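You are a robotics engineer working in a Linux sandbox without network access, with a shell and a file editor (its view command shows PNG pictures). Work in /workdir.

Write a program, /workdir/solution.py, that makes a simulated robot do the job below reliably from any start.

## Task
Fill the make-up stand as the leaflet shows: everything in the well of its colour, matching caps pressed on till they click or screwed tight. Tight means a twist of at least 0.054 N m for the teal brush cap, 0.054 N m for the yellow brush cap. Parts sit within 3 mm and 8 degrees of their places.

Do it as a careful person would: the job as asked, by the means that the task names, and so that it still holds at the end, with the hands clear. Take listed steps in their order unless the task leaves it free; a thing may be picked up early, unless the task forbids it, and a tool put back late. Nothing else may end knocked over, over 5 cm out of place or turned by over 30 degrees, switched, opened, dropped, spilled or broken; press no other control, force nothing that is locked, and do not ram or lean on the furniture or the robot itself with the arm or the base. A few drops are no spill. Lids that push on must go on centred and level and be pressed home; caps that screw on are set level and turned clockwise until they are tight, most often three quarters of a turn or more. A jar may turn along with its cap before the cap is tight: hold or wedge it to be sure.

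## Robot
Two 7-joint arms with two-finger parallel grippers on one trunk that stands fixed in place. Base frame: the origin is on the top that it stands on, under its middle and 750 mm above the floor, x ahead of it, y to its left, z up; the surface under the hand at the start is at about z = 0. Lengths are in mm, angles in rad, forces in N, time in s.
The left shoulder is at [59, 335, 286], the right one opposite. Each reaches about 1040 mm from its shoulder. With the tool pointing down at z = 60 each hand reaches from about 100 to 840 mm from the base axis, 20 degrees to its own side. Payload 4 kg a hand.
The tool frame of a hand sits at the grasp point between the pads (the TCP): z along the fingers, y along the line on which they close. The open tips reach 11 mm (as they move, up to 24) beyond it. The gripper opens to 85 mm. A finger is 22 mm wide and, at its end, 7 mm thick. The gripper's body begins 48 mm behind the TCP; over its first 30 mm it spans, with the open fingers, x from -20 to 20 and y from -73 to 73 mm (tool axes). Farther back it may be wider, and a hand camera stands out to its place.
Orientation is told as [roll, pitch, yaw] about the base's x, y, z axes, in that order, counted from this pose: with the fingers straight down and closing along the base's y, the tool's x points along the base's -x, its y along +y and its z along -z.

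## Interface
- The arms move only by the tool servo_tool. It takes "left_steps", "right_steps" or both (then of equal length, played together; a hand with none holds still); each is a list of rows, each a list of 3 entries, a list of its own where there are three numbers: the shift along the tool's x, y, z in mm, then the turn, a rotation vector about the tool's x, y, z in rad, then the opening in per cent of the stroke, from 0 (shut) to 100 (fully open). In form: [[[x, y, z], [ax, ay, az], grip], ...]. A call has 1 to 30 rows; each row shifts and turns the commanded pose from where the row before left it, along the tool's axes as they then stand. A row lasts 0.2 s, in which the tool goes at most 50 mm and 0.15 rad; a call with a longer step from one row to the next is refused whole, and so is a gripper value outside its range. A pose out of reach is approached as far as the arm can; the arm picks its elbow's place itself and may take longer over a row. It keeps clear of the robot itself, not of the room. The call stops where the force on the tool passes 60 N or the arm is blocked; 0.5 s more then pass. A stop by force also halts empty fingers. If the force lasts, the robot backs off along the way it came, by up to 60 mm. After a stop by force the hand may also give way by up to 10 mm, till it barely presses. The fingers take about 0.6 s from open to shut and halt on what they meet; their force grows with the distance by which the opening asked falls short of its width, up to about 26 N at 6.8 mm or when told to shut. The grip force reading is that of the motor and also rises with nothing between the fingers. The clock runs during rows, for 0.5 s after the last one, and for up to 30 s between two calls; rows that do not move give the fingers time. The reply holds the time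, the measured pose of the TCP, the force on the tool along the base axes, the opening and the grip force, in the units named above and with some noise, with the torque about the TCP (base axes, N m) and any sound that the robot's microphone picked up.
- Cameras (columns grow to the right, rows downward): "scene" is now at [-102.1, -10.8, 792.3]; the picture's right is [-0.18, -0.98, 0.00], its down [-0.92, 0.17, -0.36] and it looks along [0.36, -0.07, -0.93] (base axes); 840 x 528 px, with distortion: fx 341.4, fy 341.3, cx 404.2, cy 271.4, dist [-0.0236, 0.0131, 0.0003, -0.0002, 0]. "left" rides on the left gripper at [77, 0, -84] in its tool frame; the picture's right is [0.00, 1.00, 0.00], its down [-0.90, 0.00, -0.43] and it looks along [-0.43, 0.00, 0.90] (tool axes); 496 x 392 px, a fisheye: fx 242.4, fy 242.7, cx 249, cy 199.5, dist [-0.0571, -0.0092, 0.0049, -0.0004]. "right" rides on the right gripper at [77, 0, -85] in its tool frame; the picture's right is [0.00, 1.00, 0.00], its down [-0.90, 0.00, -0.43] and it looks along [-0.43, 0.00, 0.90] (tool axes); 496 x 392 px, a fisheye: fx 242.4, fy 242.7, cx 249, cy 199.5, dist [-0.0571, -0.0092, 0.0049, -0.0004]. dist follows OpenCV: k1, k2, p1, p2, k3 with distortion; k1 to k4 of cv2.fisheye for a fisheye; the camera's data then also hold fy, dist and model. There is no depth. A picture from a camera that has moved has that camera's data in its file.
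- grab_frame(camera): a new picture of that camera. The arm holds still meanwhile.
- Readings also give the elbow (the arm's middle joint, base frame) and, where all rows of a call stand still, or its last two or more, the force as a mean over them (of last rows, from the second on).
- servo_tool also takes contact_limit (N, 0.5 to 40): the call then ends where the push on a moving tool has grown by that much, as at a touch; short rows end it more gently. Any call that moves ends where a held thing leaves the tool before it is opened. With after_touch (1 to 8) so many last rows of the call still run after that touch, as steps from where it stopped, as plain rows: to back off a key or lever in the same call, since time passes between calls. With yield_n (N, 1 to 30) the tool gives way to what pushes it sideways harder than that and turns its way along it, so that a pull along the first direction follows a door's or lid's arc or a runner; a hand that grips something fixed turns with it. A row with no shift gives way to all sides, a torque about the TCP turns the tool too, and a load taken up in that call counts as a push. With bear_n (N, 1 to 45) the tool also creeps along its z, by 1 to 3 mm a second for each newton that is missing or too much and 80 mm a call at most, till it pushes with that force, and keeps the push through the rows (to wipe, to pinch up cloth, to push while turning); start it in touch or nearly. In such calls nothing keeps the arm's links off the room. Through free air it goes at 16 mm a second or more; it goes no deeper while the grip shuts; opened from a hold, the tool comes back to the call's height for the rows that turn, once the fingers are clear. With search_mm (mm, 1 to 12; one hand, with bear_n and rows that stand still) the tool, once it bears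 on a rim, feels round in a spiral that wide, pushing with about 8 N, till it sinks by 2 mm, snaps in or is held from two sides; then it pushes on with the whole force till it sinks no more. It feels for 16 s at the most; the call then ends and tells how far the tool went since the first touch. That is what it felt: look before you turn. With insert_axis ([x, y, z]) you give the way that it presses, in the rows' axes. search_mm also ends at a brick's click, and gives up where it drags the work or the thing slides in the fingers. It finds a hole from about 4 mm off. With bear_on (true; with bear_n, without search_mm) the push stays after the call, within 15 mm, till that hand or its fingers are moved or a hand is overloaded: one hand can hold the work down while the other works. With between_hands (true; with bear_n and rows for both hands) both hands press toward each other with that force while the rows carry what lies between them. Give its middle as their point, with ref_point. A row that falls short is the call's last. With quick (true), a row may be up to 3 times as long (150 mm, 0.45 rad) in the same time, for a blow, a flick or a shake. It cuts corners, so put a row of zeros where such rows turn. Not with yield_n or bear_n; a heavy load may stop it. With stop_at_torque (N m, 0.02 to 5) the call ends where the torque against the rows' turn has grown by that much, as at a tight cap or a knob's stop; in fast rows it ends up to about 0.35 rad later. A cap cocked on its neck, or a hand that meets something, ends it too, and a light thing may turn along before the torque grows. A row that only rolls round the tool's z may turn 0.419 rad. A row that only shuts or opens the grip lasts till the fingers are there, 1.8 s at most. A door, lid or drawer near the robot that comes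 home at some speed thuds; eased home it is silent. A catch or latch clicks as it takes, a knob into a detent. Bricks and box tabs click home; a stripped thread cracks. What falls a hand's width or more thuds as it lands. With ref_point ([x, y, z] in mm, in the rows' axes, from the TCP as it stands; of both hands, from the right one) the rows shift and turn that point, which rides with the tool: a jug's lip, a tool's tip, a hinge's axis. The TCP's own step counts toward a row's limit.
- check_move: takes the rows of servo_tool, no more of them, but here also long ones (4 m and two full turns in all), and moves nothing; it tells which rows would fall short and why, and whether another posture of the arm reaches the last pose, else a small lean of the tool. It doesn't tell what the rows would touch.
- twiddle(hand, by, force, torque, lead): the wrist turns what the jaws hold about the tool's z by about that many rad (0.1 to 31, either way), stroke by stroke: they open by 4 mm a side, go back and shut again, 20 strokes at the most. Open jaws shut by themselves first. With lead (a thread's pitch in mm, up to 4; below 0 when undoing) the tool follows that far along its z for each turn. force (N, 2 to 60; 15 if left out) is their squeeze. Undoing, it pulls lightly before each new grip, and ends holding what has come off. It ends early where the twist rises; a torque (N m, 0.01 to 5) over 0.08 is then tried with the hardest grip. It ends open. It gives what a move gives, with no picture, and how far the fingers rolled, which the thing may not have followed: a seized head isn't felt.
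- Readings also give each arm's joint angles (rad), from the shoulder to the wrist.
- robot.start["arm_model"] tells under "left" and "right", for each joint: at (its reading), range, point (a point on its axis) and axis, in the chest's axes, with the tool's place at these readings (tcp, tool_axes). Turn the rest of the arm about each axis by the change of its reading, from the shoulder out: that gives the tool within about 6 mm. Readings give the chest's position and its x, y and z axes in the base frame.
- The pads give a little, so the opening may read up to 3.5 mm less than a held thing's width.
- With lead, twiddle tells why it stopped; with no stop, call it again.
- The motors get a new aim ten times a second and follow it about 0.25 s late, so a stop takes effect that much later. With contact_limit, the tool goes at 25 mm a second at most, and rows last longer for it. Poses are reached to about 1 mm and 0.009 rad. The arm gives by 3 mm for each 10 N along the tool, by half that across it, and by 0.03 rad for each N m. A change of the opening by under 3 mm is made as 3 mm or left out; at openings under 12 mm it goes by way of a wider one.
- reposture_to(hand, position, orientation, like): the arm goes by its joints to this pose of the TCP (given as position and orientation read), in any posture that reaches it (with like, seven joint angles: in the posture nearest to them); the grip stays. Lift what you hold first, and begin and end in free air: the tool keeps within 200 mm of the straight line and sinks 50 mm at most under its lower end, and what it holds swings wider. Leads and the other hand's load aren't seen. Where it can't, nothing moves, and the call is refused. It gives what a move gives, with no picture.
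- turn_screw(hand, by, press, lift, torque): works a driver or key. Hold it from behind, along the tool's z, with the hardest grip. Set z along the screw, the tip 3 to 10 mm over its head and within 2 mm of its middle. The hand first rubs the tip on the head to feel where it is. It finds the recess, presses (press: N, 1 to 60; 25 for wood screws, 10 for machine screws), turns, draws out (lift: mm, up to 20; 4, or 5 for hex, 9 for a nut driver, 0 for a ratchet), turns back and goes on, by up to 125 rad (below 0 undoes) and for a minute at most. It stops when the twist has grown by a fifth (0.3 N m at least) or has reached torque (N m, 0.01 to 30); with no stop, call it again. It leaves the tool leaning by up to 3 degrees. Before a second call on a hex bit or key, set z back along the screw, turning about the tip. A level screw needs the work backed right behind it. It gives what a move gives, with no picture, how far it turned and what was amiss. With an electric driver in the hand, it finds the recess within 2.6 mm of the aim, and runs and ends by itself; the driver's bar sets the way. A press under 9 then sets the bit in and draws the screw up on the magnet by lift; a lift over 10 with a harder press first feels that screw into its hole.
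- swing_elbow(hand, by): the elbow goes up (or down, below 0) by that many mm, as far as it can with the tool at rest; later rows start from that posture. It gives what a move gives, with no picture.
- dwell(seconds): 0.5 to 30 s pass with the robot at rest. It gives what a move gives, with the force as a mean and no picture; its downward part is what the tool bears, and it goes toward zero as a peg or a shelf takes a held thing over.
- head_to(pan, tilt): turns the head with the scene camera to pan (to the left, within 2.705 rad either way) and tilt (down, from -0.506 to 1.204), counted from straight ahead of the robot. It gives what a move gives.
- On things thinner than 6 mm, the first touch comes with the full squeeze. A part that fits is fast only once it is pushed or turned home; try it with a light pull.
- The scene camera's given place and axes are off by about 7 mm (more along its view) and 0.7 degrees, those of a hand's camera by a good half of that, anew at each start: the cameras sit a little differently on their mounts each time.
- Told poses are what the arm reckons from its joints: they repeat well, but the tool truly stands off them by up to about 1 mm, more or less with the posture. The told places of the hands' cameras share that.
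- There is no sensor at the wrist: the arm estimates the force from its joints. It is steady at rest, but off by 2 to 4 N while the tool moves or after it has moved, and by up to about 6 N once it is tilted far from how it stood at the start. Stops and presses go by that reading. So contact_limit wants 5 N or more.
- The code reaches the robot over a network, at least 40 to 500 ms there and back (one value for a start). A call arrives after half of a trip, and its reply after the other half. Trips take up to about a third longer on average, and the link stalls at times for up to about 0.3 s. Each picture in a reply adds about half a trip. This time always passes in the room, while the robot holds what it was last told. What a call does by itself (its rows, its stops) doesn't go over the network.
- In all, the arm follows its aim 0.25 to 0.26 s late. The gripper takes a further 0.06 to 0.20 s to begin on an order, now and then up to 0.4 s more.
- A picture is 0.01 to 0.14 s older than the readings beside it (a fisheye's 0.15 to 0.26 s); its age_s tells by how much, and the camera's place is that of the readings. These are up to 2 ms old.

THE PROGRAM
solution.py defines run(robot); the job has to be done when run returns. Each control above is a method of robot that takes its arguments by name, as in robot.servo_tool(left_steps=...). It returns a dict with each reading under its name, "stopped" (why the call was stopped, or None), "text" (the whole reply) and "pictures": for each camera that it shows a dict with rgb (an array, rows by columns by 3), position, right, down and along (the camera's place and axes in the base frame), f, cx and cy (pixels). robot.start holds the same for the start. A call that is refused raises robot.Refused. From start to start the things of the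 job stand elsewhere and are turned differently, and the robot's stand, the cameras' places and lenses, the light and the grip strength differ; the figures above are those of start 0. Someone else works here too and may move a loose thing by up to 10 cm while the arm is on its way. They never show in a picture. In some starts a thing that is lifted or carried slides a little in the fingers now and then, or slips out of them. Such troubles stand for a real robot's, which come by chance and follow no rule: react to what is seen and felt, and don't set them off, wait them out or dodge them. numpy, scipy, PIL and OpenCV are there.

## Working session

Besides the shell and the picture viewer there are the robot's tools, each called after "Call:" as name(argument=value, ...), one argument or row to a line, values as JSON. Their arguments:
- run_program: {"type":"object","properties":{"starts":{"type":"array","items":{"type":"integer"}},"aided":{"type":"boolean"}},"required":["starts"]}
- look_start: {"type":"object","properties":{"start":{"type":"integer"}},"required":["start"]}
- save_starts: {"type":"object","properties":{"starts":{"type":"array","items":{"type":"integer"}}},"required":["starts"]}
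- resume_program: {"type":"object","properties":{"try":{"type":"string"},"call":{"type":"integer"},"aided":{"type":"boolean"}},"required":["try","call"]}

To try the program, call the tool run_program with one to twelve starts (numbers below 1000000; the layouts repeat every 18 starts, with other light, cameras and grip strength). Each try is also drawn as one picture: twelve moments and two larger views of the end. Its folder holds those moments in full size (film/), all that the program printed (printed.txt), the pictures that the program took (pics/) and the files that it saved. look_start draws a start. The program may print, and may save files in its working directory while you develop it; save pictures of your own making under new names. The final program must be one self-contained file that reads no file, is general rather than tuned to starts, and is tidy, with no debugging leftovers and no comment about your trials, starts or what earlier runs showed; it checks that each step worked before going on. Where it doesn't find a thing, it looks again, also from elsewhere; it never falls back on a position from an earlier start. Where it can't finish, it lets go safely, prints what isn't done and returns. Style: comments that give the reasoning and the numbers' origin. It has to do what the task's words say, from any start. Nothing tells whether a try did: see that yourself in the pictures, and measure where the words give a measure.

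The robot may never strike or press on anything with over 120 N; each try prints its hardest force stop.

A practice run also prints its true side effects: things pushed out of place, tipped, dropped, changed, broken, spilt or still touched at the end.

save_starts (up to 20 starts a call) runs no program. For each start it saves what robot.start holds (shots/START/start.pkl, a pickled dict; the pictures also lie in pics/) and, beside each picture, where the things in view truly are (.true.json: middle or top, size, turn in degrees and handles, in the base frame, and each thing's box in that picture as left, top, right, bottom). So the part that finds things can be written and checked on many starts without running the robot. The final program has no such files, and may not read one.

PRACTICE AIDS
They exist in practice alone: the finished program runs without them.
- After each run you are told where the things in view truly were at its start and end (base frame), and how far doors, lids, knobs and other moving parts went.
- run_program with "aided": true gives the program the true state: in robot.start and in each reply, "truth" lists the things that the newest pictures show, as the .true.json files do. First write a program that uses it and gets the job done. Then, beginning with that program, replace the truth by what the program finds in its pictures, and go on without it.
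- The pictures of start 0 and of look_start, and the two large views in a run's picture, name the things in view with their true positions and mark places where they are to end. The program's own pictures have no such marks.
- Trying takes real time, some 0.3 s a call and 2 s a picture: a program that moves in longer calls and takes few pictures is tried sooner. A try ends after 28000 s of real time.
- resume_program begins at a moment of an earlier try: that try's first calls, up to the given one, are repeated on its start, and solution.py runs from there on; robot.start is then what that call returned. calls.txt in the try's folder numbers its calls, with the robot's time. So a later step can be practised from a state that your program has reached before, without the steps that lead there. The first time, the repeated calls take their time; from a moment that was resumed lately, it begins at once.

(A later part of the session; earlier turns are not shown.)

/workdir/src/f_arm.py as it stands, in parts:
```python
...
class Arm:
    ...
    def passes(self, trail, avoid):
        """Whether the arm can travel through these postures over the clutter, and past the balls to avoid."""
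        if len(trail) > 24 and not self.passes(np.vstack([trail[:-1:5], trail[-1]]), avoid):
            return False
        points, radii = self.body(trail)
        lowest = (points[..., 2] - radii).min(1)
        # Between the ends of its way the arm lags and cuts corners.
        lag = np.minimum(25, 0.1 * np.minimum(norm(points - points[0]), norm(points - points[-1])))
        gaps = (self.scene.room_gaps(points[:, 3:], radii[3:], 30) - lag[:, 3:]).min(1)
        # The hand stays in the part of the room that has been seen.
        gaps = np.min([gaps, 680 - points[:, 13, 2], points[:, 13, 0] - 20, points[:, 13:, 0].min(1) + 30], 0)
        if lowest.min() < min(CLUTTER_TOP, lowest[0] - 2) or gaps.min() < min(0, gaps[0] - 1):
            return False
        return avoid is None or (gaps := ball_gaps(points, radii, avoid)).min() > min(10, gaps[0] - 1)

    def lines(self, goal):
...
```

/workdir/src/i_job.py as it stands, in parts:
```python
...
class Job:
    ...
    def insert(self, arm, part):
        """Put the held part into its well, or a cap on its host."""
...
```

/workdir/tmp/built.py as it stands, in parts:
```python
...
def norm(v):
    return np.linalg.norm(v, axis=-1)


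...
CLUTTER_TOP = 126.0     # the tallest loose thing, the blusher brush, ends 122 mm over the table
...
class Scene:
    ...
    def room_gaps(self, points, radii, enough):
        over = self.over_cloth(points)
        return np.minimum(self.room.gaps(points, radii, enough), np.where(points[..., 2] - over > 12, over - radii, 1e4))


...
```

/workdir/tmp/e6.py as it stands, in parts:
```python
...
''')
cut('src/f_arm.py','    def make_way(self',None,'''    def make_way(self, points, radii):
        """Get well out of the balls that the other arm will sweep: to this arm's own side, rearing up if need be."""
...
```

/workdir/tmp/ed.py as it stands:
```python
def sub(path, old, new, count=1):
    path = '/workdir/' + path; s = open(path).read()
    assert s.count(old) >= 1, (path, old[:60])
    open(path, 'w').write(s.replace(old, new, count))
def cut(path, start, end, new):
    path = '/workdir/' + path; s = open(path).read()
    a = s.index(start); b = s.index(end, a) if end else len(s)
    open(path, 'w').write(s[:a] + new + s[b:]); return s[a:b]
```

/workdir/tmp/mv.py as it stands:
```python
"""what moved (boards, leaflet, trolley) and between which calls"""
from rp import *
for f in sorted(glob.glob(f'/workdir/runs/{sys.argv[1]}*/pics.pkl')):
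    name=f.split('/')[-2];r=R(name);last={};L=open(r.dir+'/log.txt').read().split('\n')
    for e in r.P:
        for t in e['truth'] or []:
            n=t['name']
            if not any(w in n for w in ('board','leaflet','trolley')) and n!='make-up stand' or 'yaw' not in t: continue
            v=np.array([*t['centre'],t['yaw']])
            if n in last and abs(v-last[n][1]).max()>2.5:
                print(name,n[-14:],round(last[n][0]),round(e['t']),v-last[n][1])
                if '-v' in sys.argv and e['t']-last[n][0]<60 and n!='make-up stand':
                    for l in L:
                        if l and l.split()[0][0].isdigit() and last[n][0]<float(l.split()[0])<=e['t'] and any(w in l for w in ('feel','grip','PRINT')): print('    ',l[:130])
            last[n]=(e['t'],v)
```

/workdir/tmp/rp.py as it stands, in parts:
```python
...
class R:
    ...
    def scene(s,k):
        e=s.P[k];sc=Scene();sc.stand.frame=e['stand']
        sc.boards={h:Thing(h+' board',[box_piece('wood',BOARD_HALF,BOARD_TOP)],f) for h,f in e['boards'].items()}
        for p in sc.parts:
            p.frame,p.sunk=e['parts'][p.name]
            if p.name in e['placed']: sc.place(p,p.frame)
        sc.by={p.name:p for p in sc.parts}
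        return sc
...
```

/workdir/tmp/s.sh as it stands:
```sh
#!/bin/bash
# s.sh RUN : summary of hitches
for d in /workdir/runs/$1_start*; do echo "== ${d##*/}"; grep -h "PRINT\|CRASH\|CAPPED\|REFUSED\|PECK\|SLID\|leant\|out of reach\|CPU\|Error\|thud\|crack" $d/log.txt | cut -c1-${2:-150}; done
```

```bash
cd /workdir && python3 - <<'E'
import sys; sys.path.insert(0,'tmp')
from ed import *
s=open('src/f_arm.py').read()
a=s.index("        lowest = (points[..., 2] - radii).min(1)\n");b=s.index("        return avoid is None or (gaps := ball_gaps")
s=s[:a]+'''        # Between the ends of its way the arm lags and cuts corners.
        lag = np.minimum(25, 0.1 * np.minimum(norm(points - points[0]), norm(points - points[-1])))
        hand = points[:, 13:]       # it stays in the part of the room that has been seen
        for gaps in ((points[..., 2] - radii).min(1) - CLUTTER_TOP,
                     np.min([680 - hand[:, 0, 2], hand[:, 0, 0] - 20, hand[..., 0].min(1) + 30], 0),
                     (self.scene.room_gaps(points[:, 3:], radii[3:], 30) - lag[:, 3:]).min(1)):
            if gaps.min() < min(0, gaps[0] - 2):
                return False
'''+s[b:]
open('src/f_arm.py','w').write(s)
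E
./build.sh dev; cd tmp && time timeout 570 python3 ksim.py jit=1 seed=1 4 15 9 7 6 5 0 12 13 16 2>&1 | tail -30
```

```text
2537 solution.py
== 4 ok t=1146 cpu=101 route=7 calls=250 pics=108 plan=78 moves=20 swings=47
== 15 ok t=1017 cpu=63 route=6 calls=229 pics=102 swings=25 plan=44 moves=19 hitch=1
   608 PRINT lipstick: the left arm has no free way to [135. 132. 174.]
== 9 ok t=813 cpu=33 route=4 calls=197 pics=93 plan=17 moves=15 swings=16
== 7 ok t=871 cpu=42 route=4 swings=11 calls=202 pics=93 plan=28 moves=15
== 6 ok t=1029 cpu=61 route=6 calls=235 pics=105 plan=43 moves=20 swings=26 hitch=1
   229 PRINT nail polish: the left arm has no free way to [224. 324. 169.]
== 5 ok t=989 cpu=70 route=7 calls=223 swings=30 pics=102 plan=51 moves=19 hitch=1
   746 PRINT lipstick cap: the right arm has no free way to [  81. -155.  169.]
== 0 ok t=903 cpu=49 route=5 calls=217 pics=99 plan=32 moves=18 swings=16 hitch=1
   481 PRINT lipstick: the left arm has no free way to [188. 186. 174.]
== 12 ok t=1016 cpu=57 route=5 calls=230 pics=102 plan=39 moves=18 swings=23
== 13 ok t=871 cpu=31 route=3 calls=217 pics=99 plan=18 moves=17 swings=6
== 16 ok t=877 cpu=51 route=3 swings=9 calls=222 pics=99 plan=37 moves=17 hitch=2
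   444 PRINT pink lipstick: the hand can't put the pink lipstick there as it holds it
real	4m57.636s
user	9m16.577s
sys	0m2.063s
```

```bash
cd /workdir/tmp && (for l in 15 6 5 0; do timeout 900 python3 ksim.py -v jit=1 seed=1 $l > k_$l.txt 2>&1; done) > /dev/null 2>&1 &
cd /workdir
```

```text
(no output)
```

Call:
run_program(
  starts=[18,19,20,21,23,26,29,30,31,32,34,35],
  aided=true,
)

```text
start 18: the program ran to its end; ended at 1053 s after 373 calls; force stops 0; side effects: none; picture: runs/027_start18/film.png
truly, at the start (base frame, mm): make-up stand middle [266.0, -2.0, 15.0], turned 12.0 degrees; pink lipstick middle [288.0, 329.0, 44.0], turned -28.0 degrees; red lipstick middle [357.0, 170.0, 44.0], turned 48.0 degrees; purple lipstick middle [360.0, 325.0, 44.0], turned 175.0 degrees; orange lipstick middle [156.0, 186.0, 9.0], turned 90.0 degrees; teal nail polish middle [368.0, 270.0, 33.0], turned -64.0 degrees; yellow nail polish middle [159.0, 267.0, 14.0], turned 78.0 degrees; blue blusher brush middle [385.0, 210.0, 65.0], turned 90.0 degrees; pink lipstick cap middle [172.0, -178.0, 10.0], turned -92.0 degrees; red lipstick cap middle [302.0, -230.0, 30.0], turned -82.0 degrees; purple lipstick cap middle [398.0, -137.0, 10.0], turned 179.0 degrees; orange lipstick cap middle [301.0, -358.0, 30.0], turned -163.0 degrees; teal brush cap middle [316.0, -165.0, 18.0], turned -37.0 degrees; yellow brush cap middle [339.0, -304.0, 18.0], turned -100.0 degrees; make-up stand leaflet middle [538.0, -24.0, 133.0], turned -92.0 degrees; make-up stand parts board middle [310.0, 240.0, 16.0], turned -90.0 degrees
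truly, at the end (base frame, mm): make-up stand middle [266.0, -2.0, 15.0], turned 12.0 degrees; pink lipstick middle [198.0, -39.0, 50.0], turned -36.0 degrees; red lipstick middle [248.0, -29.0, 50.0], turned 31.0 degrees; purple lipstick middle [296.0, -18.0, 50.0], turned -171.0 degrees; orange lipstick middle [345.0, -8.0, 50.0], turned 34.0 degrees; teal nail polish middle [204.0, 19.0, 39.0], turned -79.0 degrees; yellow nail polish middle [314.0, 43.0, 39.0], turned 11.0 degrees; blue blusher brush middle [257.0, 39.0, 71.0], turned 135.0 degrees; pink lipstick cap middle [198.0, -39.0, 72.0], turned -76.0 degrees; red lipstick cap middle [248.0, -29.0, 72.0], turned -46.0 degrees; purple lipstick cap middle [296.0, -18.0, 72.0], turned -167.0 degrees; orange lipstick cap middle [345.0, -8.0, 72.0], turned -165.0 degrees; teal brush cap middle [204.0, 19.0, 60.0], turned 21.0 degrees; yellow brush cap middle [314.0, 43.0, 60.0], turned 52.0 degrees; make-up stand leaflet middle [538.0, -24.0, 133.0], turned -92.0 degrees; make-up stand fittings board middle [310.0, -260.0, 17.0], turned -90.0 degrees
truly, parts that move: trolley castor turns from 0 (shut) to 360 (open) degrees: 0 at the start, 0 to 0 on the way, 0 at the end; trolley wheel turns from 0 (shut) to 360 (open) degrees: 0 at the start, 0 to 0 on the way, 0 at the end; top white drawer unit drawer slides from 0 (shut) to 475 (open) mm: 0 at the start, 0 to 0 on the way, 0 at the end
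done 13 hitches 3

start 19: the program ran to its end; ended at 1019 s after 369 calls; force stops 0; side effects: none; picture: runs/027_start19/film.png
truly, at the start (base frame, mm): make-up stand middle [269.0, -58.0, 15.0], turned 104.0 degrees; pink lipstick middle [235.0, 128.0, 44.0], turned 90.0 degrees; red lipstick middle [275.0, 132.0, 44.0], turned 97.0 degrees; purple lipstick middle [228.0, 183.0, 44.0], turned -169.0 degrees; orange lipstick middle [342.0, 187.0, 44.0], turned -174.0 degrees; teal nail polish middle [417.0, 205.0, 33.0], turned -57.0 degrees; yellow nail polish middle [363.0, 114.0, 33.0], turned -160.0 degrees; blue blusher brush middle [385.0, 160.0, 65.0], turned 90.0 degrees; pink lipstick cap middle [437.0, -383.0, 10.0], turned 75.0 degrees; red lipstick cap middle [177.0, -334.0, 10.0], turned -98.0 degrees; purple lipstick cap middle [275.0, -366.0, 30.0], turned -5.0 degrees; orange lipstick cap middle [302.0, -307.0, 30.0], turned -111.0 degrees; teal brush cap middle [186.0, -306.0, 10.0], turned 48.0 degrees; yellow brush cap middle [328.0, -254.0, 18.0], turned 141.0 degrees; make-up stand leaflet middle [561.0, -37.0, 133.0], turned -93.0 degrees; make-up stand parts board middle [310.0, 190.0, 16.0], turned -90.0 degrees
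truly, at the end (base frame, mm): make-up stand middle [269.0, -58.0, 15.0], turned 104.0 degrees; pink lipstick middle [308.0, -125.0, 50.0], turned 90.0 degrees; red lipstick middle [297.0, -77.0, 50.0], turned 88.0 degrees; purple lipstick middle [284.0, -27.0, 50.0], turned -170.0 degrees; orange lipstick middle [273.0, 21.0, 50.0], turned 164.0 degrees; teal nail polish middle [249.0, -120.0, 39.0], turned -78.0 degrees; yellow nail polish middle [222.0, -11.0, 39.0], turned -168.0 degrees; blue blusher brush middle [228.0, -68.0, 71.0], turned 172.0 degrees; pink lipstick cap middle [308.0, -125.0, 72.0], turned -61.0 degrees; red lipstick cap middle [297.0, -77.0, 72.0], turned -11.0 degrees; purple lipstick cap middle [284.0, -27.0, 72.0], turned -22.0 degrees; orange lipstick cap middle [273.0, 21.0, 72.0], turned -121.0 degrees; teal brush cap middle [249.0, -120.0, 60.0], turned -17.0 degrees; yellow brush cap middle [222.0, -11.0, 60.0], turned -140.0 degrees; make-up stand fittings board middle [311.0, -330.0, 17.0], turned -99.0 degrees; make-up stand leaflet middle [561.0, -37.0, 133.0], turned -93.0 degrees
truly, parts that move: trolley castor turns from 0 (shut) to 360 (open) degrees: 0 at the start, 0 to 0 on the way, 0 at the end; top white drawer unit drawer slides from 0 (shut) to 475 (open) mm: 0 at the start, 0 to 0 on the way, 0 at the end
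done 13 hitches 2

start 20: the program ran to its end; ended at 1141 s after 396 calls; force stops 0; side effects: none; picture: runs/027_start20/film.png
truly, at the start (base frame, mm): make-up stand middle [264.0, -12.0, 15.0], turned -96.0 degrees; pink lipstick middle [403.0, 377.0, 9.0], turned 180.0 degrees; red lipstick middle [466.0, 271.0, 9.0], turned 92.0 degrees; purple lipstick middle [183.0, 170.0, 36.0], turned -86.0 degrees; orange lipstick middle [303.0, 194.0, 44.0], turned -167.0 degrees; teal nail polish middle [136.0, 185.0, 25.0], turned -53.0 degrees; yellow nail polish middle [342.0, 272.0, 33.0], turned 1.0 degrees; blue blusher brush middle [385.0, 210.0, 65.0], turned 90.0 degrees; pink lipstick cap middle [299.0, -187.0, 30.0], turned -155.0 degrees; red lipstick cap middle [442.0, -310.0, 10.0], turned 90.0 degrees; purple lipstick cap middle [215.0, -196.0, 30.0], turned 48.0 degrees; orange lipstick cap middle [360.0, -243.0, 30.0], turned 158.0 degrees; teal brush cap middle [337.0, -375.0, 10.0], turned 99.0 degrees; yellow brush cap middle [279.0, -311.0, 18.0], turned -145.0 degrees; make-up stand leaflet middle [536.0, -60.0, 133.0], turned -90.0 degrees; make-up stand fittings board middle [310.0, -260.0, 17.0], turned -90.0 degrees
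truly, at the end (base frame, mm): make-up stand middle [264.0, -12.0, 15.0], turned -96.0 degrees; pink lipstick middle [249.0, 65.0, 50.0], turned 26.0 degrees; red lipstick middle [244.0, 15.0, 50.0], turned 108.0 degrees; purple lipstick middle [239.0, -34.0, 50.0], turned -106.0 degrees; orange lipstick middle [234.0, -84.0, 50.0], turned -171.0 degrees; teal nail polish middle [303.0, 40.0, 39.0], turned -97.0 degrees; yellow nail polish middle [292.0, -71.0, 39.0], turned -7.0 degrees; blue blusher brush middle [305.0, -16.0, 71.0], turned -180.0 degrees; pink lipstick cap middle [249.0, 65.0, 72.0], turned -127.0 degrees; red lipstick cap middle [244.0, 15.0, 72.0], turned -97.0 degrees; purple lipstick cap middle [239.0, -34.0, 72.0], turned 69.0 degrees; orange lipstick cap middle [234.0, -84.0, 72.0], turned 166.0 degrees; teal brush cap middle [303.0, 40.0, 60.0], turned -72.0 degrees; yellow brush cap middle [292.0, -71.0, 60.0], turned -171.0 degrees; make-up stand leaflet middle [536.0, -60.0, 133.0], turned -90.0 degrees; make-up stand fittings board middle [310.0, -260.0, 17.0], turned -90.0 degrees
truly, parts that move: trolley castor turns from 0 (shut) to 360 (open) degrees: 0 at the start, 0 to 0 on the way, 0 at the end; trolley wheel turns from 0 (shut) to 360 (open) degrees: 0 at the start, 0 to 0 on the way, 0 at the end; top white drawer unit drawer slides from 0 (shut) to 475 (open) mm: 0 at the start, 0 to 0 on the way, 0 at the end
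done 13 hitches 4

start 21: the program ran to its end; ended at 1189 s after 407 calls; force stops 0; side effects: none; picture: runs/027_start21/film.png
truly, at the start (base frame, mm): make-up stand middle [271.0, -66.0, 15.0], turned -91.0 degrees; pink lipstick middle [184.0, 135.0, 36.0], turned -87.0 degrees; red lipstick middle [292.0, 277.0, 44.0], turned 126.0 degrees; purple lipstick middle [382.0, 257.0, 44.0], turned -98.0 degrees; orange lipstick middle [262.0, 215.0, 44.0], turned 162.0 degrees; teal nail polish middle [157.0, 232.0, 14.0], turned -107.0 degrees; yellow nail polish middle [436.0, 247.0, 29.0], turned -130.0 degrees; blue blusher brush middle [385.0, 160.0, 65.0], turned 90.0 degrees; pink lipstick cap middle [443.0, -359.0, 10.0], turned 89.0 degrees; red lipstick cap middle [299.0, -442.0, 10.0], turned 0.0 degrees; purple lipstick cap middle [265.0, -191.0, 23.0], turned -169.0 degrees; orange lipstick cap middle [417.0, -295.0, 30.0], turned 162.0 degrees; teal brush cap middle [371.0, -299.0, 18.0], turned 19.0 degrees; yellow brush cap middle [324.0, -299.0, 18.0], turned -44.0 degrees; make-up stand leaflet middle [557.0, -89.0, 133.0], turned -86.0 degrees; make-up stand fittings board middle [310.0, -310.0, 17.0], turned -90.0 degrees
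truly, at the end (base frame, mm): make-up stand middle [271.0, -66.0, 15.0], turned -91.0 degrees; pink lipstick middle [251.0, 9.0, 50.0], turned -91.0 degrees; red lipstick middle [249.0, -41.0, 50.0], turned 105.0 degrees; purple lipstick middle [248.0, -91.0, 50.0], turned 108.0 degrees; orange lipstick middle [247.0, -140.0, 50.0], turned 163.0 degrees; teal nail polish middle [306.0, -11.0, 39.0], turned -3.0 degrees; yellow nail polish middle [303.0, -123.0, 39.0], turned -93.0 degrees; blue blusher brush middle [312.0, -67.0, 71.0], turned -143.0 degrees; pink lipstick cap middle [251.0, 9.0, 72.0], turned -117.0 degrees; red lipstick cap middle [249.0, -41.0, 72.0], turned -62.0 degrees; purple lipstick cap middle [248.0, -91.0, 72.0], turned -76.0 degrees; orange lipstick cap middle [247.0, -140.0, 72.0], turned 131.0 degrees; teal brush cap middle [306.0, -11.0, 60.0], turned -139.0 degrees; yellow brush cap middle [303.0, -123.0, 60.0], turned -168.0 degrees; make-up stand fittings board middle [310.0, -310.0, 17.0], turned -90.0 degrees; slate grey hand towel middle [366.0, -673.0, 66.0], its own corners [[520.0, -629.0, 88.0], [168.0, -646.0, -15.0], [209.0, -787.0, 69.0], [539.0, -815.0, 3.0]], 26% lying open
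truly, parts that move: trolley castor turns from 0 (shut) to 360 (open) degrees: 0 at the start, 0 to 0 on the way, 0 at the end; trolley wheel turns from 0 (shut) to 360 (open) degrees: 0 at the start, 0 to 0 on the way, 0 at the end; top white drawer unit drawer slides from 0 (shut) to 475 (open) mm: 0 at the start, 0 to 0 on the way, 0 at the end
done 13 hitches 6

start 23: the program ran to its end; ended at 1138 s after 374 calls; force stops 0; side effects: none; picture: runs/027_start23/film.png
truly, at the start (base frame, mm): make-up stand middle [235.0, 63.0, 15.0], turned -92.0 degrees; pink lipstick middle [152.0, 210.0, 44.0], turned 72.0 degrees; red lipstick middle [223.0, 321.0, 44.0], turned 152.0 degrees; purple lipstick middle [212.0, 439.0, 9.0], turned -177.0 degrees; orange lipstick middle [173.0, 385.0, 44.0], turned -104.0 degrees; teal nail polish middle [303.0, 316.0, 33.0], turned 100.0 degrees; yellow nail polish middle [300.0, 429.0, 14.0], turned 73.0 degrees; blue blusher brush middle [335.0, 260.0, 65.0], turned 90.0 degrees; pink lipstick cap middle [177.0, -262.0, 30.0], turned 90.0 degrees; red lipstick cap middle [124.0, -152.0, 10.0], turned 91.0 degrees; purple lipstick cap middle [272.0, -143.0, 30.0], turned -15.0 degrees; orange lipstick cap middle [250.0, -218.0, 30.0], turned -142.0 degrees; teal brush cap middle [77.0, -204.0, 10.0], turned -96.0 degrees; yellow brush cap middle [247.0, -289.0, 18.0], turned -63.0 degrees; make-up stand leaflet middle [485.0, 53.0, 133.0], turned -90.0 degrees; make-up stand parts board middle [260.0, 290.0, 16.0], turned -90.0 degrees
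truly, at the end (base frame, mm): make-up stand middle [235.0, 63.0, 15.0], turned -92.0 degrees; pink lipstick middle [214.0, 138.0, 50.0], turned 80.0 degrees; red lipstick middle [213.0, 88.0, 50.0], turned 77.0 degrees; purple lipstick middle [213.0, 38.0, 50.0], turned -128.0 degrees; orange lipstick middle [211.0, -11.0, 50.0], turned -160.0 degrees; teal nail polish middle [270.0, 118.0, 39.0], turned 87.0 degrees; yellow nail polish middle [267.0, 6.0, 39.0], turned 88.0 degrees; blue blusher brush middle [277.0, 61.0, 71.0], turned 174.0 degrees; pink lipstick cap middle [214.0, 138.0, 72.0], turned 101.0 degrees; red lipstick cap middle [213.0, 88.0, 72.0], turned 87.0 degrees; purple lipstick cap middle [213.0, 38.0, 72.0], turned -40.0 degrees; orange lipstick cap middle [211.0, -11.0, 72.0], turned -165.0 degrees; teal brush cap middle [270.0, 118.0, 60.0], turned 46.0 degrees; yellow brush cap middle [267.0, 6.0, 60.0], turned 155.0 degrees; make-up stand leaflet middle [485.0, 53.0, 133.0], turned -90.0 degrees; dark brown hand towel middle [438.0, -501.0, 13.0], its own corners [[521.0, -634.0, 3.0], [236.0, -534.0, 4.0], [286.0, -584.0, 4.0], [499.0, -659.0, 9.0]], 27% lying open
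truly, parts that move: trolley castor turns from 0 (shut) to 360 (open) degrees: 0 at the start, 0 to 0 on the way, 0 at the end; trolley wheel turns from 0 (shut) to 360 (open) degrees: 0 at the start, 0 to 0 on the way, 0 at the end
done 13 hitches 2

start 26: the program ran to its end; ended at 1022 s after 335 calls; force stops 0; side effects: none; picture: runs/027_start26/film.png
truly, at the start (base frame, mm): make-up stand middle [281.0, 87.0, 15.0], turned -179.0 degrees; pink lipstick middle [287.0, 217.0, 44.0], turned 14.0 degrees; red lipstick middle [335.0, 255.0, 44.0], turned 89.0 degrees; purple lipstick middle [280.0, 281.0, 44.0], turned 63.0 degrees; orange lipstick middle [204.0, 217.0, 44.0], turned -42.0 degrees; teal nail polish middle [206.0, 336.0, 33.0], turned -135.0 degrees; yellow nail polish middle [391.0, 321.0, 33.0], turned 28.0 degrees; blue blusher brush middle [385.0, 260.0, 65.0], turned 90.0 degrees; pink lipstick cap middle [293.0, -277.0, 30.0], turned 135.0 degrees; red lipstick cap middle [395.0, -260.0, 30.0], turned 76.0 degrees; purple lipstick cap middle [205.0, -291.0, 30.0], turned -159.0 degrees; orange lipstick cap middle [219.0, -166.0, 30.0], turned 53.0 degrees; teal brush cap middle [357.0, -114.0, 18.0], turned 75.0 degrees; yellow brush cap middle [192.0, -217.0, 16.0], turned -98.0 degrees; cream trolley middle [488.0, 575.0, 382.0], turned -90.0 degrees; make-up stand leaflet middle [547.0, 58.0, 133.0], turned -95.0 degrees
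truly, at the end (base frame, mm): make-up stand middle [281.0, 87.0, 15.0], turned -179.0 degrees; pink lipstick middle [356.0, 110.0, 50.0], turned 4.0 degrees; red lipstick middle [306.0, 110.0, 50.0], turned 95.0 degrees; purple lipstick middle [256.0, 110.0, 50.0], turned 58.0 degrees; orange lipstick middle [205.0, 108.0, 50.0], turned 1.0 degrees; teal nail polish middle [337.0, 54.0, 39.0], turned 179.0 degrees; yellow nail polish middle [226.0, 53.0, 39.0], turned 0.0 degrees; blue blusher brush middle [282.0, 45.0, 71.0], turned 76.0 degrees; pink lipstick cap middle [356.0, 110.0, 72.0], turned 130.0 degrees; red lipstick cap middle [306.0, 110.0, 72.0], turned 80.0 degrees; purple lipstick cap middle [256.0, 110.0, 72.0], turned 180.0 degrees; orange lipstick cap middle [205.0, 108.0, 72.0], turned 48.0 degrees; teal brush cap middle [337.0, 54.0, 60.0], turned 106.0 degrees; yellow brush cap middle [226.0, 53.0, 60.0], turned 98.0 degrees; dark brown hand towel middle [488.0, -501.0, 13.0], its own corners [[571.0, -634.0, 3.0], [286.0, -534.0, 4.0], [336.0, -584.0, 4.0], [549.0, -659.0, 9.0]], 27% lying open; make-up stand leaflet middle [547.0, 58.0, 133.0], turned -95.0 degrees
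truly, parts that move: trolley castor turns from 0 (shut) to 360 (open) degrees: 0 at the start, 0 to 0 on the way, 0 at the end; trolley wheel turns from 0 (shut) to 360 (open) degrees: 0 at the start, 0 to 0 on the way, 0 at the end; top white drawer unit drawer slides from 0 (shut) to 475 (open) mm: 0 at the start, 0 to 0 on the way, 0 at the end
done 13 hitches 1

start 29: the program ran to its end; ended at 1190 s after 365 calls; force stops 0; side effects: none; picture: runs/027_start29/film.png
truly, at the start (base frame, mm): make-up stand middle [288.0, 1.0, 15.0], turned -82.0 degrees; pink lipstick middle [255.0, 383.0, 9.0], turned -177.0 degrees; red lipstick middle [346.0, 325.0, 44.0], turned -17.0 degrees; purple lipstick middle [277.0, 263.0, 44.0], turned 107.0 degrees; orange lipstick middle [462.0, 320.0, 10.0], turned -93.0 degrees; teal nail polish middle [365.0, 163.0, 33.0], turned 133.0 degrees; yellow nail polish middle [363.0, 269.0, 33.0], turned 122.0 degrees; blue blusher brush middle [385.0, 210.0, 65.0], turned 90.0 degrees; pink lipstick cap middle [304.0, -170.0, 30.0], turned -143.0 degrees; red lipstick cap middle [334.0, -242.0, 30.0], turned -139.0 degrees; purple lipstick cap middle [442.0, -314.0, 10.0], turned 90.0 degrees; orange lipstick cap middle [411.0, -135.0, 10.0], turned -3.0 degrees; teal brush cap middle [411.0, -283.0, 18.0], turned -37.0 degrees; yellow brush cap middle [219.0, -383.0, 10.0], turned -85.0 degrees; make-up stand leaflet middle [536.0, -26.0, 133.0], turned -92.0 degrees; make-up stand parts board middle [310.0, 240.0, 16.0], turned -90.0 degrees
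truly, at the end (base frame, mm): make-up stand middle [288.0, 1.0, 15.0], turned -82.0 degrees; pink lipstick middle [256.0, 72.0, 50.0], turned -135.0 degrees; red lipstick middle [262.0, 23.0, 50.0], turned -42.0 degrees; purple lipstick middle [269.0, -27.0, 50.0], turned 109.0 degrees; orange lipstick middle [275.0, -76.0, 50.0], turned 104.0 degrees; teal nail polish middle [314.0, 61.0, 39.0], turned 98.0 degrees; yellow nail polish middle [329.0, -50.0, 39.0], turned 97.0 degrees; blue blusher brush middle [329.0, 7.0, 71.0], turned -5.0 degrees; pink lipstick cap middle [256.0, 72.0, 72.0], turned -144.0 degrees; red lipstick cap middle [262.0, 23.0, 72.0], turned -132.0 degrees; purple lipstick cap middle [269.0, -27.0, 72.0], turned 159.0 degrees; orange lipstick cap middle [275.0, -76.0, 72.0], turned -21.0 degrees; teal brush cap middle [314.0, 61.0, 60.0], turned -172.0 degrees; yellow brush cap middle [329.0, -50.0, 60.0], turned -37.0 degrees; make-up stand fittings board middle [309.0, -260.0, 17.0], turned -90.0 degrees; make-up stand leaflet middle [536.0, -26.0, 133.0], turned -92.0 degrees
truly, parts that move: trolley castor turns from 0 (shut) to 360 (open) degrees: 0 at the start, 0 to 0 on the way, 0 at the end; top white drawer unit drawer slides from 0 (shut) to 475 (open) mm: 0 at the start, 0 to 0 on the way, 0 at the end; trolley wheel turns from 0 (shut) to 360 (open) degrees: 0 at the start, 0 to 0 on the way, 0 at the end
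done 13 hitches 1

start 30: the program ran to its end; ended at 1150 s after 363 calls; force stops 0; side effects: none; picture: runs/027_start30/film.png
truly, at the start (base frame, mm): make-up stand middle [279.0, -37.0, 15.0], turned -175.0 degrees; pink lipstick middle [327.0, 281.0, 44.0], turned -179.0 degrees; red lipstick middle [285.0, 281.0, 44.0], turned 166.0 degrees; purple lipstick middle [158.0, 321.0, 9.0], turned 90.0 degrees; orange lipstick middle [375.0, 315.0, 44.0], turned -36.0 degrees; teal nail polish middle [311.0, 382.0, 14.0], turned -171.0 degrees; yellow nail polish middle [329.0, 167.0, 33.0], turned -59.0 degrees; blue blusher brush middle [385.0, 210.0, 65.0], turned 90.0 degrees; pink lipstick cap middle [409.0, -348.0, 30.0], turned -109.0 degrees; red lipstick cap middle [236.0, -245.0, 30.0], turned -111.0 degrees; purple lipstick cap middle [314.0, -137.0, 10.0], turned -180.0 degrees; orange lipstick cap middle [359.0, -287.0, 30.0], turned 33.0 degrees; teal brush cap middle [389.0, -195.0, 18.0], turned -76.0 degrees; yellow brush cap middle [196.0, -310.0, 17.0], turned -89.0 degrees; make-up stand leaflet middle [554.0, -22.0, 133.0], turned -90.0 degrees; make-up stand fittings board middle [310.0, -260.0, 17.0], turned -90.0 degrees
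truly, at the end (base frame, mm): make-up stand middle [279.0, -37.0, 15.0], turned -175.0 degrees; pink lipstick middle [351.0, -9.0, 50.0], turned -169.0 degrees; red lipstick middle [302.0, -13.0, 50.0], turned 161.0 degrees; purple lipstick middle [252.0, -18.0, 50.0], turned -122.0 degrees; orange lipstick middle [202.0, -21.0, 50.0], turned -58.0 degrees; teal nail polish middle [338.0, -67.0, 39.0], turned 5.0 degrees; yellow nail polish middle [227.0, -76.0, 39.0], turned -86.0 degrees; blue blusher brush middle [283.0, -79.0, 71.0], turned 127.0 degrees; pink lipstick cap middle [351.0, -9.0, 72.0], turned -113.0 degrees; red lipstick cap middle [302.0, -13.0, 72.0], turned -110.0 degrees; purple lipstick cap middle [252.0, -18.0, 72.0], turned -115.0 degrees; orange lipstick cap middle [202.0, -21.0, 72.0], turned 33.0 degrees; teal brush cap middle [338.0, -67.0, 60.0], turned -27.0 degrees; yellow brush cap middle [227.0, -76.0, 60.0], turned -144.0 degrees; make-up stand leaflet middle [554.0, -22.0, 133.0], turned -90.0 degrees; make-up stand fittings board middle [310.0, -260.0, 17.0], turned -90.0 degrees
truly, parts that move: trolley castor turns from 0 (shut) to 360 (open) degrees: 0 at the start, 0 to 0 on the way, 0 at the end; trolley wheel turns from 0 (shut) to 360 (open) degrees: 0 at the start, 0 to 0 on the way, 0 at the end; top white drawer unit drawer slides from 0 (shut) to 475 (open) mm: 0 at the start, 0 to 0 on the way, 0 at the end
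done 13 hitches 0

start 31: the program ran to its end; ended at 979 s after 339 calls; force stops 0; side effects: none; picture: runs/027_start31/film.png
truly, at the start (base frame, mm): make-up stand middle [267.0, -15.0, 15.0], turned -92.0 degrees; pink lipstick middle [411.0, 323.0, 44.0], turned -68.0 degrees; red lipstick middle [337.0, 276.0, 44.0], turned -174.0 degrees; purple lipstick middle [468.0, 277.0, 9.0], turned 89.0 degrees; orange lipstick middle [339.0, 211.0, 44.0], turned -4.0 degrees; teal nail polish middle [264.0, 162.0, 33.0], turned -33.0 degrees; yellow nail polish middle [358.0, 326.0, 33.0], turned -36.0 degrees; blue blusher brush middle [385.0, 210.0, 65.0], turned 90.0 degrees; pink lipstick cap middle [235.0, -203.0, 30.0], turned 132.0 degrees; red lipstick cap middle [341.0, -381.0, 10.0], turned -1.0 degrees; purple lipstick cap middle [393.0, -305.0, 30.0], turned 1.0 degrees; orange lipstick cap middle [288.0, -248.0, 30.0], turned -58.0 degrees; teal brush cap middle [403.0, -397.0, 10.0], turned -97.0 degrees; yellow brush cap middle [395.0, -206.0, 18.0], turned 62.0 degrees; make-up stand leaflet middle [549.0, -60.0, 133.0], turned -91.0 degrees; make-up stand parts board middle [310.0, 240.0, 16.0], turned -90.0 degrees
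truly, at the end (base frame, mm): make-up stand middle [267.0, -15.0, 15.0], turned -92.0 degrees; pink lipstick middle [247.0, 61.0, 50.0], turned -63.0 degrees; red lipstick middle [246.0, 10.0, 50.0], turned 143.0 degrees; purple lipstick middle [243.0, -40.0, 50.0], turned -67.0 degrees; orange lipstick middle [242.0, -89.0, 50.0], turned -2.0 degrees; teal nail polish middle [302.0, 40.0, 39.0], turned -3.0 degrees; yellow nail polish middle [298.0, -72.0, 39.0], turned -2.0 degrees; blue blusher brush middle [308.0, -16.0, 71.0], turned -143.0 degrees; pink lipstick cap middle [247.0, 61.0, 72.0], turned 133.0 degrees; red lipstick cap middle [246.0, 10.0, 72.0], turned -78.0 degrees; purple lipstick cap middle [243.0, -40.0, 72.0], turned 0.0 degrees; orange lipstick cap middle [242.0, -89.0, 72.0], turned -16.0 degrees; teal brush cap middle [302.0, 40.0, 60.0], turned -30.0 degrees; yellow brush cap middle [298.0, -72.0, 60.0], turned -163.0 degrees; make-up stand fittings board middle [311.0, -255.0, 17.0], turned -95.0 degrees; make-up stand leaflet middle [549.0, -60.0, 133.0], turned -91.0 degrees
truly, parts that move: trolley castor turns from 0 (shut) to 360 (open) degrees: 0 at the start, 0 to 0 on the way, 0 at the end; top white drawer unit drawer slides from 0 (shut) to 475 (open) mm: 0 at the start, 0 to 0 on the way, 0 at the end
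done 13 hitches 0

start 32: the program ran to its end; ended at 956 s after 335 calls; force stops 0; side effects: none; picture: runs/027_start32/film.png
truly, at the start (base frame, mm): make-up stand middle [280.0, 3.0, 15.0], turned -81.0 degrees; pink lipstick middle [229.0, 237.0, 44.0], turned -24.0 degrees; red lipstick middle [349.0, 218.0, 44.0], turned 96.0 degrees; purple lipstick middle [406.0, 303.0, 44.0], turned 79.0 degrees; orange lipstick middle [204.0, 302.0, 44.0], turned 86.0 degrees; teal nail polish middle [274.0, 228.0, 33.0], turned 35.0 degrees; yellow nail polish middle [345.0, 333.0, 33.0], turned 151.0 degrees; blue blusher brush middle [385.0, 210.0, 65.0], turned 90.0 degrees; pink lipstick cap middle [218.0, -241.0, 30.0], turned 72.0 degrees; red lipstick cap middle [272.0, -383.0, 10.0], turned -175.0 degrees; purple lipstick cap middle [364.0, -252.0, 30.0], turned 161.0 degrees; orange lipstick cap middle [309.0, -264.0, 30.0], turned 4.0 degrees; teal brush cap middle [256.0, -137.0, 17.0], turned -149.0 degrees; yellow brush cap middle [294.0, -377.0, 10.0], turned -138.0 degrees; make-up stand leaflet middle [551.0, -72.0, 133.0], turned -96.0 degrees; cream trolley middle [488.0, 525.0, 382.0], turned -90.0 degrees
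truly, at the end (base frame, mm): make-up stand middle [280.0, 3.0, 15.0], turned -81.0 degrees; pink lipstick middle [246.0, 74.0, 50.0], turned -33.0 degrees; red lipstick middle [254.0, 23.0, 50.0], turned 81.0 degrees; purple lipstick middle [263.0, -26.0, 50.0], turned 81.0 degrees; orange lipstick middle [270.0, -74.0, 50.0], turned -7.0 degrees; teal nail polish middle [304.0, 64.0, 39.0], turned 9.0 degrees; yellow nail polish middle [323.0, -47.0, 39.0], turned -170.0 degrees; blue blusher brush middle [322.0, 9.0, 71.0], turned -138.0 degrees; pink lipstick cap middle [246.0, 74.0, 72.0], turned 100.0 degrees; red lipstick cap middle [254.0, 23.0, 72.0], turned 20.0 degrees; purple lipstick cap middle [263.0, -26.0, 72.0], turned -174.0 degrees; orange lipstick cap middle [270.0, -74.0, 72.0], turned 24.0 degrees; teal brush cap middle [304.0, 64.0, 60.0], turned -155.0 degrees; yellow brush cap middle [323.0, -47.0, 60.0], turned -59.0 degrees; make-up stand fittings board middle [309.0, -261.0, 17.0], turned -90.0 degrees; make-up stand leaflet middle [551.0, -72.0, 133.0], turned -96.0 degrees
truly, parts that move: trolley castor turns from 0 (shut) to 360 (open) degrees: 0 at the start, 0 to 0 on the way, 0 at the end; trolley wheel turns from 0 (shut) to 360 (open) degrees: 0 at the start, 0 to 0 on the way, 0 at the end; top white drawer unit drawer slides from 0 (shut) to 475 (open) mm: 0 at the start, 0 to 0 on the way, 0 at the end
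done 13 hitches 0

start 34: the program ran to its end; ended at 1276 s after 374 calls; force stops 0; side effects: none; picture: runs/027_start34/film.png
truly, at the start (base frame, mm): make-up stand middle [275.0, -13.0, 15.0], turned -95.0 degrees; pink lipstick middle [157.0, 251.0, 9.0], turned -89.0 degrees; red lipstick middle [207.0, 166.0, 44.0], turned -53.0 degrees; purple lipstick middle [153.0, 281.0, 9.0], turned -89.0 degrees; orange lipstick middle [368.0, 169.0, 44.0], turned 143.0 degrees; teal nail polish middle [238.0, 213.0, 33.0], turned 170.0 degrees; yellow nail polish middle [367.0, 281.0, 33.0], turned -59.0 degrees; blue blusher brush middle [385.0, 210.0, 65.0], turned 90.0 degrees; pink lipstick cap middle [328.0, -161.0, 30.0], turned -154.0 degrees; red lipstick cap middle [218.0, -273.0, 30.0], turned 1.0 degrees; purple lipstick cap middle [390.0, -293.0, 30.0], turned 76.0 degrees; orange lipstick cap middle [267.0, -350.0, 30.0], turned 110.0 degrees; teal brush cap middle [380.0, -171.0, 18.0], turned 10.0 degrees; yellow brush cap middle [207.0, -235.0, 18.0], turned 175.0 degrees; make-up stand leaflet middle [540.0, -1.0, 133.0], turned -90.0 degrees; cream trolley middle [488.0, 525.0, 382.0], turned -90.0 degrees
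truly, at the end (base frame, mm): make-up stand middle [275.0, -13.0, 15.0], turned -95.0 degrees; pink lipstick middle [260.0, 63.0, 50.0], turned 115.0 degrees; red lipstick middle [255.0, 14.0, 50.0], turned -58.0 degrees; purple lipstick middle [251.0, -35.0, 50.0], turned 162.0 degrees; orange lipstick middle [247.0, -85.0, 50.0], turned 174.0 degrees; teal nail polish middle [314.0, 39.0, 39.0], turned 173.0 degrees; yellow nail polish middle [304.0, -72.0, 39.0], turned -97.0 degrees; blue blusher brush middle [317.0, -17.0, 71.0], turned 148.0 degrees; pink lipstick cap middle [260.0, 63.0, 72.0], turned -152.0 degrees; red lipstick cap middle [255.0, 14.0, 72.0], turned 60.0 degrees; purple lipstick cap middle [251.0, -35.0, 72.0], turned 73.0 degrees; orange lipstick cap middle [247.0, -85.0, 72.0], turned 145.0 degrees; teal brush cap middle [314.0, 39.0, 60.0], turned -160.0 degrees; yellow brush cap middle [304.0, -72.0, 60.0], turned -173.0 degrees; make-up stand fittings board middle [310.0, -256.0, 17.0], turned -87.0 degrees; make-up stand leaflet middle [540.0, -1.0, 133.0], turned -90.0 degrees
truly, parts that move: trolley castor turns from 0 (shut) to 360 (open) degrees: 0 at the start, 0 to 0 on the way, 0 at the end; top white drawer unit drawer slides from 0 (shut) to 475 (open) mm: 0 at the start, 0 to 0 on the way, 0 at the end; trolley wheel turns from 0 (shut) to 360 (open) degrees: 0 at the start, 0 to 0 on the way, 0 at the end
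done 13 hitches 2

start 35: the program ran to its end; ended at 1371 s after 427 calls; force stops 0; side effects: none; picture: runs/027_start35/film.png
truly, at the start (base frame, mm): make-up stand middle [267.0, -108.0, 15.0], turned -92.0 degrees; pink lipstick middle [381.0, 283.0, 9.0], turned -1.0 degrees; red lipstick middle [355.0, 154.0, 44.0], turned -41.0 degrees; purple lipstick middle [333.0, 283.0, 9.0], turned 180.0 degrees; orange lipstick middle [313.0, 115.0, 44.0], turned 49.0 degrees; teal nail polish middle [249.0, 159.0, 33.0], turned 87.0 degrees; yellow nail polish middle [326.0, 63.0, 33.0], turned -172.0 degrees; blue blusher brush middle [385.0, 110.0, 65.0], turned 90.0 degrees; pink lipstick cap middle [219.0, -373.0, 30.0], turned -167.0 degrees; red lipstick cap middle [164.0, -273.0, 10.0], turned 90.0 degrees; purple lipstick cap middle [294.0, -263.0, 30.0], turned 54.0 degrees; orange lipstick cap middle [248.0, -330.0, 30.0], turned 161.0 degrees; teal brush cap middle [278.0, -277.0, 18.0], turned 27.0 degrees; yellow brush cap middle [289.0, -370.0, 18.0], turned -147.0 degrees; make-up stand leaflet middle [542.0, -125.0, 133.0], turned -85.0 degrees; make-up stand parts board middle [310.0, 140.0, 16.0], turned -90.0 degrees
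truly, at the end (base frame, mm): make-up stand middle [267.0, -108.0, 15.0], turned -92.0 degrees; pink lipstick middle [247.0, -32.0, 50.0], turned 140.0 degrees; red lipstick middle [246.0, -81.0, 50.0], turned -44.0 degrees; purple lipstick middle [243.0, -131.0, 50.0], turned 57.0 degrees; orange lipstick middle [241.0, -181.0, 50.0], turned 86.0 degrees; teal nail polish middle [303.0, -53.0, 39.0], turned 89.0 degrees; yellow nail polish middle [299.0, -165.0, 39.0], turned 176.0 degrees; blue blusher brush middle [309.0, -109.0, 71.0], turned -107.0 degrees; pink lipstick cap middle [247.0, -32.0, 72.0], turned -167.0 degrees; red lipstick cap middle [246.0, -81.0, 72.0], turned 52.0 degrees; purple lipstick cap middle [243.0, -131.0, 72.0], turned 103.0 degrees; orange lipstick cap middle [241.0, -181.0, 72.0], turned 176.0 degrees; teal brush cap middle [303.0, -53.0, 60.0], turned -11.0 degrees; yellow brush cap middle [299.0, -165.0, 60.0], turned -170.0 degrees; make-up stand fittings board middle [310.0, -360.0, 17.0], turned -90.0 degrees; make-up stand leaflet middle [542.0, -125.0, 133.0], turned -85.0 degrees
truly, parts that move: trolley castor turns from 0 (shut) to 360 (open) degrees: 0 at the start, 0 to 0 on the way, 0 at the end; top white drawer unit drawer slides from 0 (shut) to 475 (open) mm: 0 at the start, 0 to 0 on the way, 0 at the end; trolley wheel turns from 0 (shut) to 360 (open) degrees: 0 at the start, 0 to 0 on the way, 0 at the end
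done 13 hitches 2
```

```bash
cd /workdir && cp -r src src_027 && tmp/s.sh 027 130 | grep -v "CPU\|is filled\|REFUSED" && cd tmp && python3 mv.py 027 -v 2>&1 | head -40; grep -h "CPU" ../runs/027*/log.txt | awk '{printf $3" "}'
```

```text
== 027_start18
  141.3 PRINT nail polish: the yellow nail polish may have been moved
  265.5 #103 r carry.travel.move 17 [ 319.1 -140.6  181.1] F [ 0.6 -0.3  0.3] w 0.0 heard: thud stopped in row 6 (right hand): the
  265.5 PRINT teal brush cap: the right arm stopped: stopped in row 6 (right hand): the held thing left the tool; the commanded po
  267.7 PRINT brush cap: the teal brush cap is out of the hand
  769.3 inhand purple lipstick SLID [-0.2  0.   3.5] 0deg true [-0.2  0.6  3.7] 1
  775.2 inhand purple lipstick SLID [-0.2  0.   3.5] 0deg true [-0.   0.6  3. ] 1
  874.2 PECK pink lipstick cap seat [214.8 -35.   83.2]
== 027_start19
  134.7 PRINT nail polish: the yellow nail polish may have been moved
  677.6 PRINT lipstick cap: the pink lipstick cap points the other way
  862.2 PECK red lipstick cap seat [313.8 -67.8  82.8]
== 027_start20
  558.1 PRINT pink lipstick: the left arm stopped: stopped in row 8 (left hand): the held thing left the tool; the commanded pose 
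  560.4 PRINT lipstick: the pink lipstick is out of the hand
  869.5 PRINT lipstick cap: the red lipstick cap points the other way
 1084.9 PRINT blue blusher brush: the stand may have been moved
== 027_start21
  700.8 #206 l carry.travel.move 30 [322.3 100.  233.8] F [-0.8  0.4  1.5] w 0.0 heard: thud stopped in row 22 (left hand): the he
  700.8 PRINT purple lipstick: the left arm stopped: stopped in row 22 (left hand): the held thing left the tool; the commanded po
  703.1 PRINT lipstick: the purple lipstick is out of the hand
  821.4 PRINT lipstick cap: the pink lipstick cap points the other way
  859.6 PRINT pink lipstick cap: the right arm stopped: stopped in row 27 (right hand): the held thing left the tool; the commande
  864.8 PRINT lipstick cap: the pink lipstick cap is out of the hand
  895.3 PRINT lipstick cap: the pink lipstick cap points the other way
== 027_start23
  192.4 PRINT yellow nail polish: the stand has been moved
  882.0 PRINT lipstick cap: the right arm has no free way to [  76. -151.  169.]
== 027_start26
  728.9 PRINT lipstick: the left arm has no free way to [212. 209. 175.]
== 027_start29
 1040.8 PRINT lipstick cap: the orange lipstick cap points the other way
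== 027_start30
== 027_start31
== 027_start32
  929.6 PECK blue blusher brush seat [330.9   8.3  70.5]
== 027_start34
  161.4 inhand yellow nail polish SLID [0.5 0.  3.5] 0deg true [0.3 0.7 3.2] 0
  167.8 inhand yellow nail polish SLID [0.5 0.  3.5] 0deg true [ 0.3 -0.   3.4] 0
  670.4 PRINT pink lipstick: the hand can't put the pink lipstick there as it holds it
  700.1 PRINT lipstick: the pink lipstick is not quite where it seemed
 1198.8 PECK orange lipstick cap seat [248.  -82.8  89.5]
== 027_start35
  388.0 PRINT brush cap: the pink lipstick cap may have been moved
  621.6 PRINT purple lipstick: the purple lipstick met something before the table
 1153.5 PECK red lipstick cap seat [260.  -77.   84.8]
100 97 149 134 133 86 164 113 83 80 231 166 
```

```bash
cd /workdir/tmp && for l in 15 6 5 0; do echo "== $l"; grep -B9 "no free way" k_$l.txt | cut -c1-170; done; grep ROOM ../runs/027_start{19,31,34}/log.txt
```

```text
== 15
   336    swing right [119.9 177.4 314.6] [ 0.   0.9 -1.4  2.  -0.6  0.3 -1.6]
   340    swing right [167.6 -75.9 191. ] [-0.5  0.9 -1.3  2.2 -0.1  0.8 -1.3]
   430 PLAN 0.8s yellow brush cap [ 341.7 -382.8   18.2] [-1.   0.1 -0. ] right (102, 0) 0.1 -> [ 345.  -348.    18.5] [ 0.  1. -0.]
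   444    swing right [ 341.6 -382.8  175.3] [-0.9  0.4 -1.   2.   0.4  1.1  2.7]
   473 PLAN 0.3s yellow brush cap [ 345.  -341.    18.3] [ 0.  1. -0.] right (55, 1) 0.2
   485    swing right [ 345.  -302.6  172.7] [-1.9 -0.6 -2.2  2.1  0.2  1.  -2. ]
   592 PLAN 5.4s pink lipstick [101.9 127.3   9.4] [-1.  -0.1 -0. ] left (114, 0) 0.2 -> [ 300.5 -124.9    9.5] [ 0.5 -0.9  0. ]
   608    swing left [134.8 131.7 174.4] [ 0.7  0.2  0.   2.3 -0.4  1.   2.5]
   608    route left 0.1s [134.8 131.7 174.4] None from [ 0.7  0.2  0.   2.3 -0.4  1.   2.5]
   608 PRINT lipstick: the left arm has no free way to [135. 132. 174.]
== 6
   195 PLAN 0.5s yellow nail polish [198.  369.8  14. ] [ 0.5 -0.9  0. ] left (35, 1) 0.4
   203    swing left [104.1 598.8 403.7] [-0.6 -0.5  0.3  2.   0.5  1.3  0.6]
   207    swing left [133.  477.9 480.7] [-0.1 -0.7  0.2  1.7  0.4  1.8  1. ]
   215    swing left [113.6 117.7 262.1] [-1.9 -0.3 -2.2  2.1 -0.6  1.6 -1.5]
   219    swing left [224.3 324.2 168.9] [-1.8 -0.9 -2.   2.1 -0.1  1.3 -2.2]
   222    swing left [231.7 338.9 205.7] [-1.9 -0.9 -1.7  2.1 -0.2  1.4 -1.9]
   225    swing left [307.8 338.2 223.1] [-2.  -0.8 -1.6  1.9 -0.3  1.4 -1.9]
   229    swing left [281.5 138.2 301.1] [-1.7 -0.4 -1.4  2.  -0.7  1.7 -1.9]
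   229    route left 0.2s [224.3 324.2 168.9] None from [-1.7 -0.4 -1.4  2.  -0.7  1.7 -1.9]
   229 PRINT nail polish: the left arm has no free way to [224. 324. 169.]
== 5
   652 PLAN 0.1s purple lipstick [300. -75.  36.] [-0. -0.  1.] right (0, 0) 0.2
   682 PLAN 0.6s orange lipstick [173.5 385.4  43.3] [-0. -0.  1.] left (35, 1) 0.2
   691    swing left [202.2 370.5 173. ] [0.6 0.3 0.5 2.3 0.1 1.2 0.4]
   723 PLAN 0.5s red lipstick cap [ 126.4 -153.3    9.6] [-1. -0. -0.] right (35, 1) 1.8
   730    swing right [ 350.6 -551.2  515.1] [-0.1 -0.5  0.2  1.9  0.5  1.   0.6]
   736    swing right [ 431.7 -201.6  340.5] [-0.   0.3 -1.2  2.   1.1  1.4 -1. ]
   742    swing right [334.8  -2.6 462.9] [ 0.   1.  -2.5  2.1  1.6  1.9 -2.5]
   746    swing right [353.   45.3 355.9] [ 0.1  0.7 -1.8  2.4  2.   1.5 -2.9]
   746    route right 0.2s [  81.4 -154.6  169.4] None from [ 0.1  0.7 -1.8  2.4  2.   1.5 -2.9]
   746 PRINT lipstick cap: the right arm has no free way to [  81. -155.  169.]
== 0
   170    swing left [366.1 270.4 174.7] [ 1.   0.3  1.   2.2 -0.3  0.9 -1.9]
   189    swing left [204.2  19.6 192.8] [ 1.1  0.2 -0.   2.   0.   0.9 -2.9]
   203 PLAN 2.2s teal brush cap [ 315.4 -168.    18.2] [-0.6 -0.8 -0. ] right (114, 1) 0.6 -> [ 309.  -120.6   10.5] [-0.5  0.9 -0. ]
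   208    swing left [186.8 328.3 450. ] [-0.1 -0.8  0.   1.9 -0.   1.5 -2.1]
   244 PLAN 0.1s teal brush cap [ 305.5 -114.5   10.3] [-0.5  0.9 -0. ] right (55, 1) 0.2
   353 PLAN 0.3s yellow brush cap [ 339.1 -305.7   18.2] [ 1.  -0.2 -0. ] right (55, 0) 2.0
   463 PLAN 5.6s orange lipstick [154.9 186.    9.2] [-1.  0. -0.] left (114, 0) 0.2 -> [ 315.5 -130.1    9.5] [0.5 0.9 0. ]
   481    swing left [188.1 185.9 174.4] [ 0.6  0.2  0.1  2.2 -0.2  1.1  2.8]
   481    route left 0.2s [188.1 185.9 174.4] None from [ 0.6  0.2  0.1  2.2 -0.2  1.1  2.8]
   481 PRINT lipstick: the left arm has no free way to [188. 186. 174.]
../runs/027_start19/log.txt:    0.0 ROOM [465. -30.] [303. 381.] [309.1 191.2] [ 312.6 -328.9]
../runs/027_start19/log.txt:   64.5 ROOM [465. -30.] [303. 378.] [310.7 190.3] [ 311.9 -329.1]
../runs/027_start31/log.txt:    0.0 ROOM [456. -57.] [306. 429.] [313.5 236.7] [ 314.2 -265.4]
../runs/027_start31/log.txt:   65.5 ROOM [456. -57.] [303. 426.] [310.4 239.9] [ 311.2 -255.6]
../runs/027_start34/log.txt:    0.0 ROOM [447.  -3.] [309. 432.] [313.8 239.3] [ 312.3 -255.9]
../runs/027_start34/log.txt:   70.1 ROOM [447.  -3.] [303. 426.] [309.7 240. ] [ 309.5 -256.1]
```

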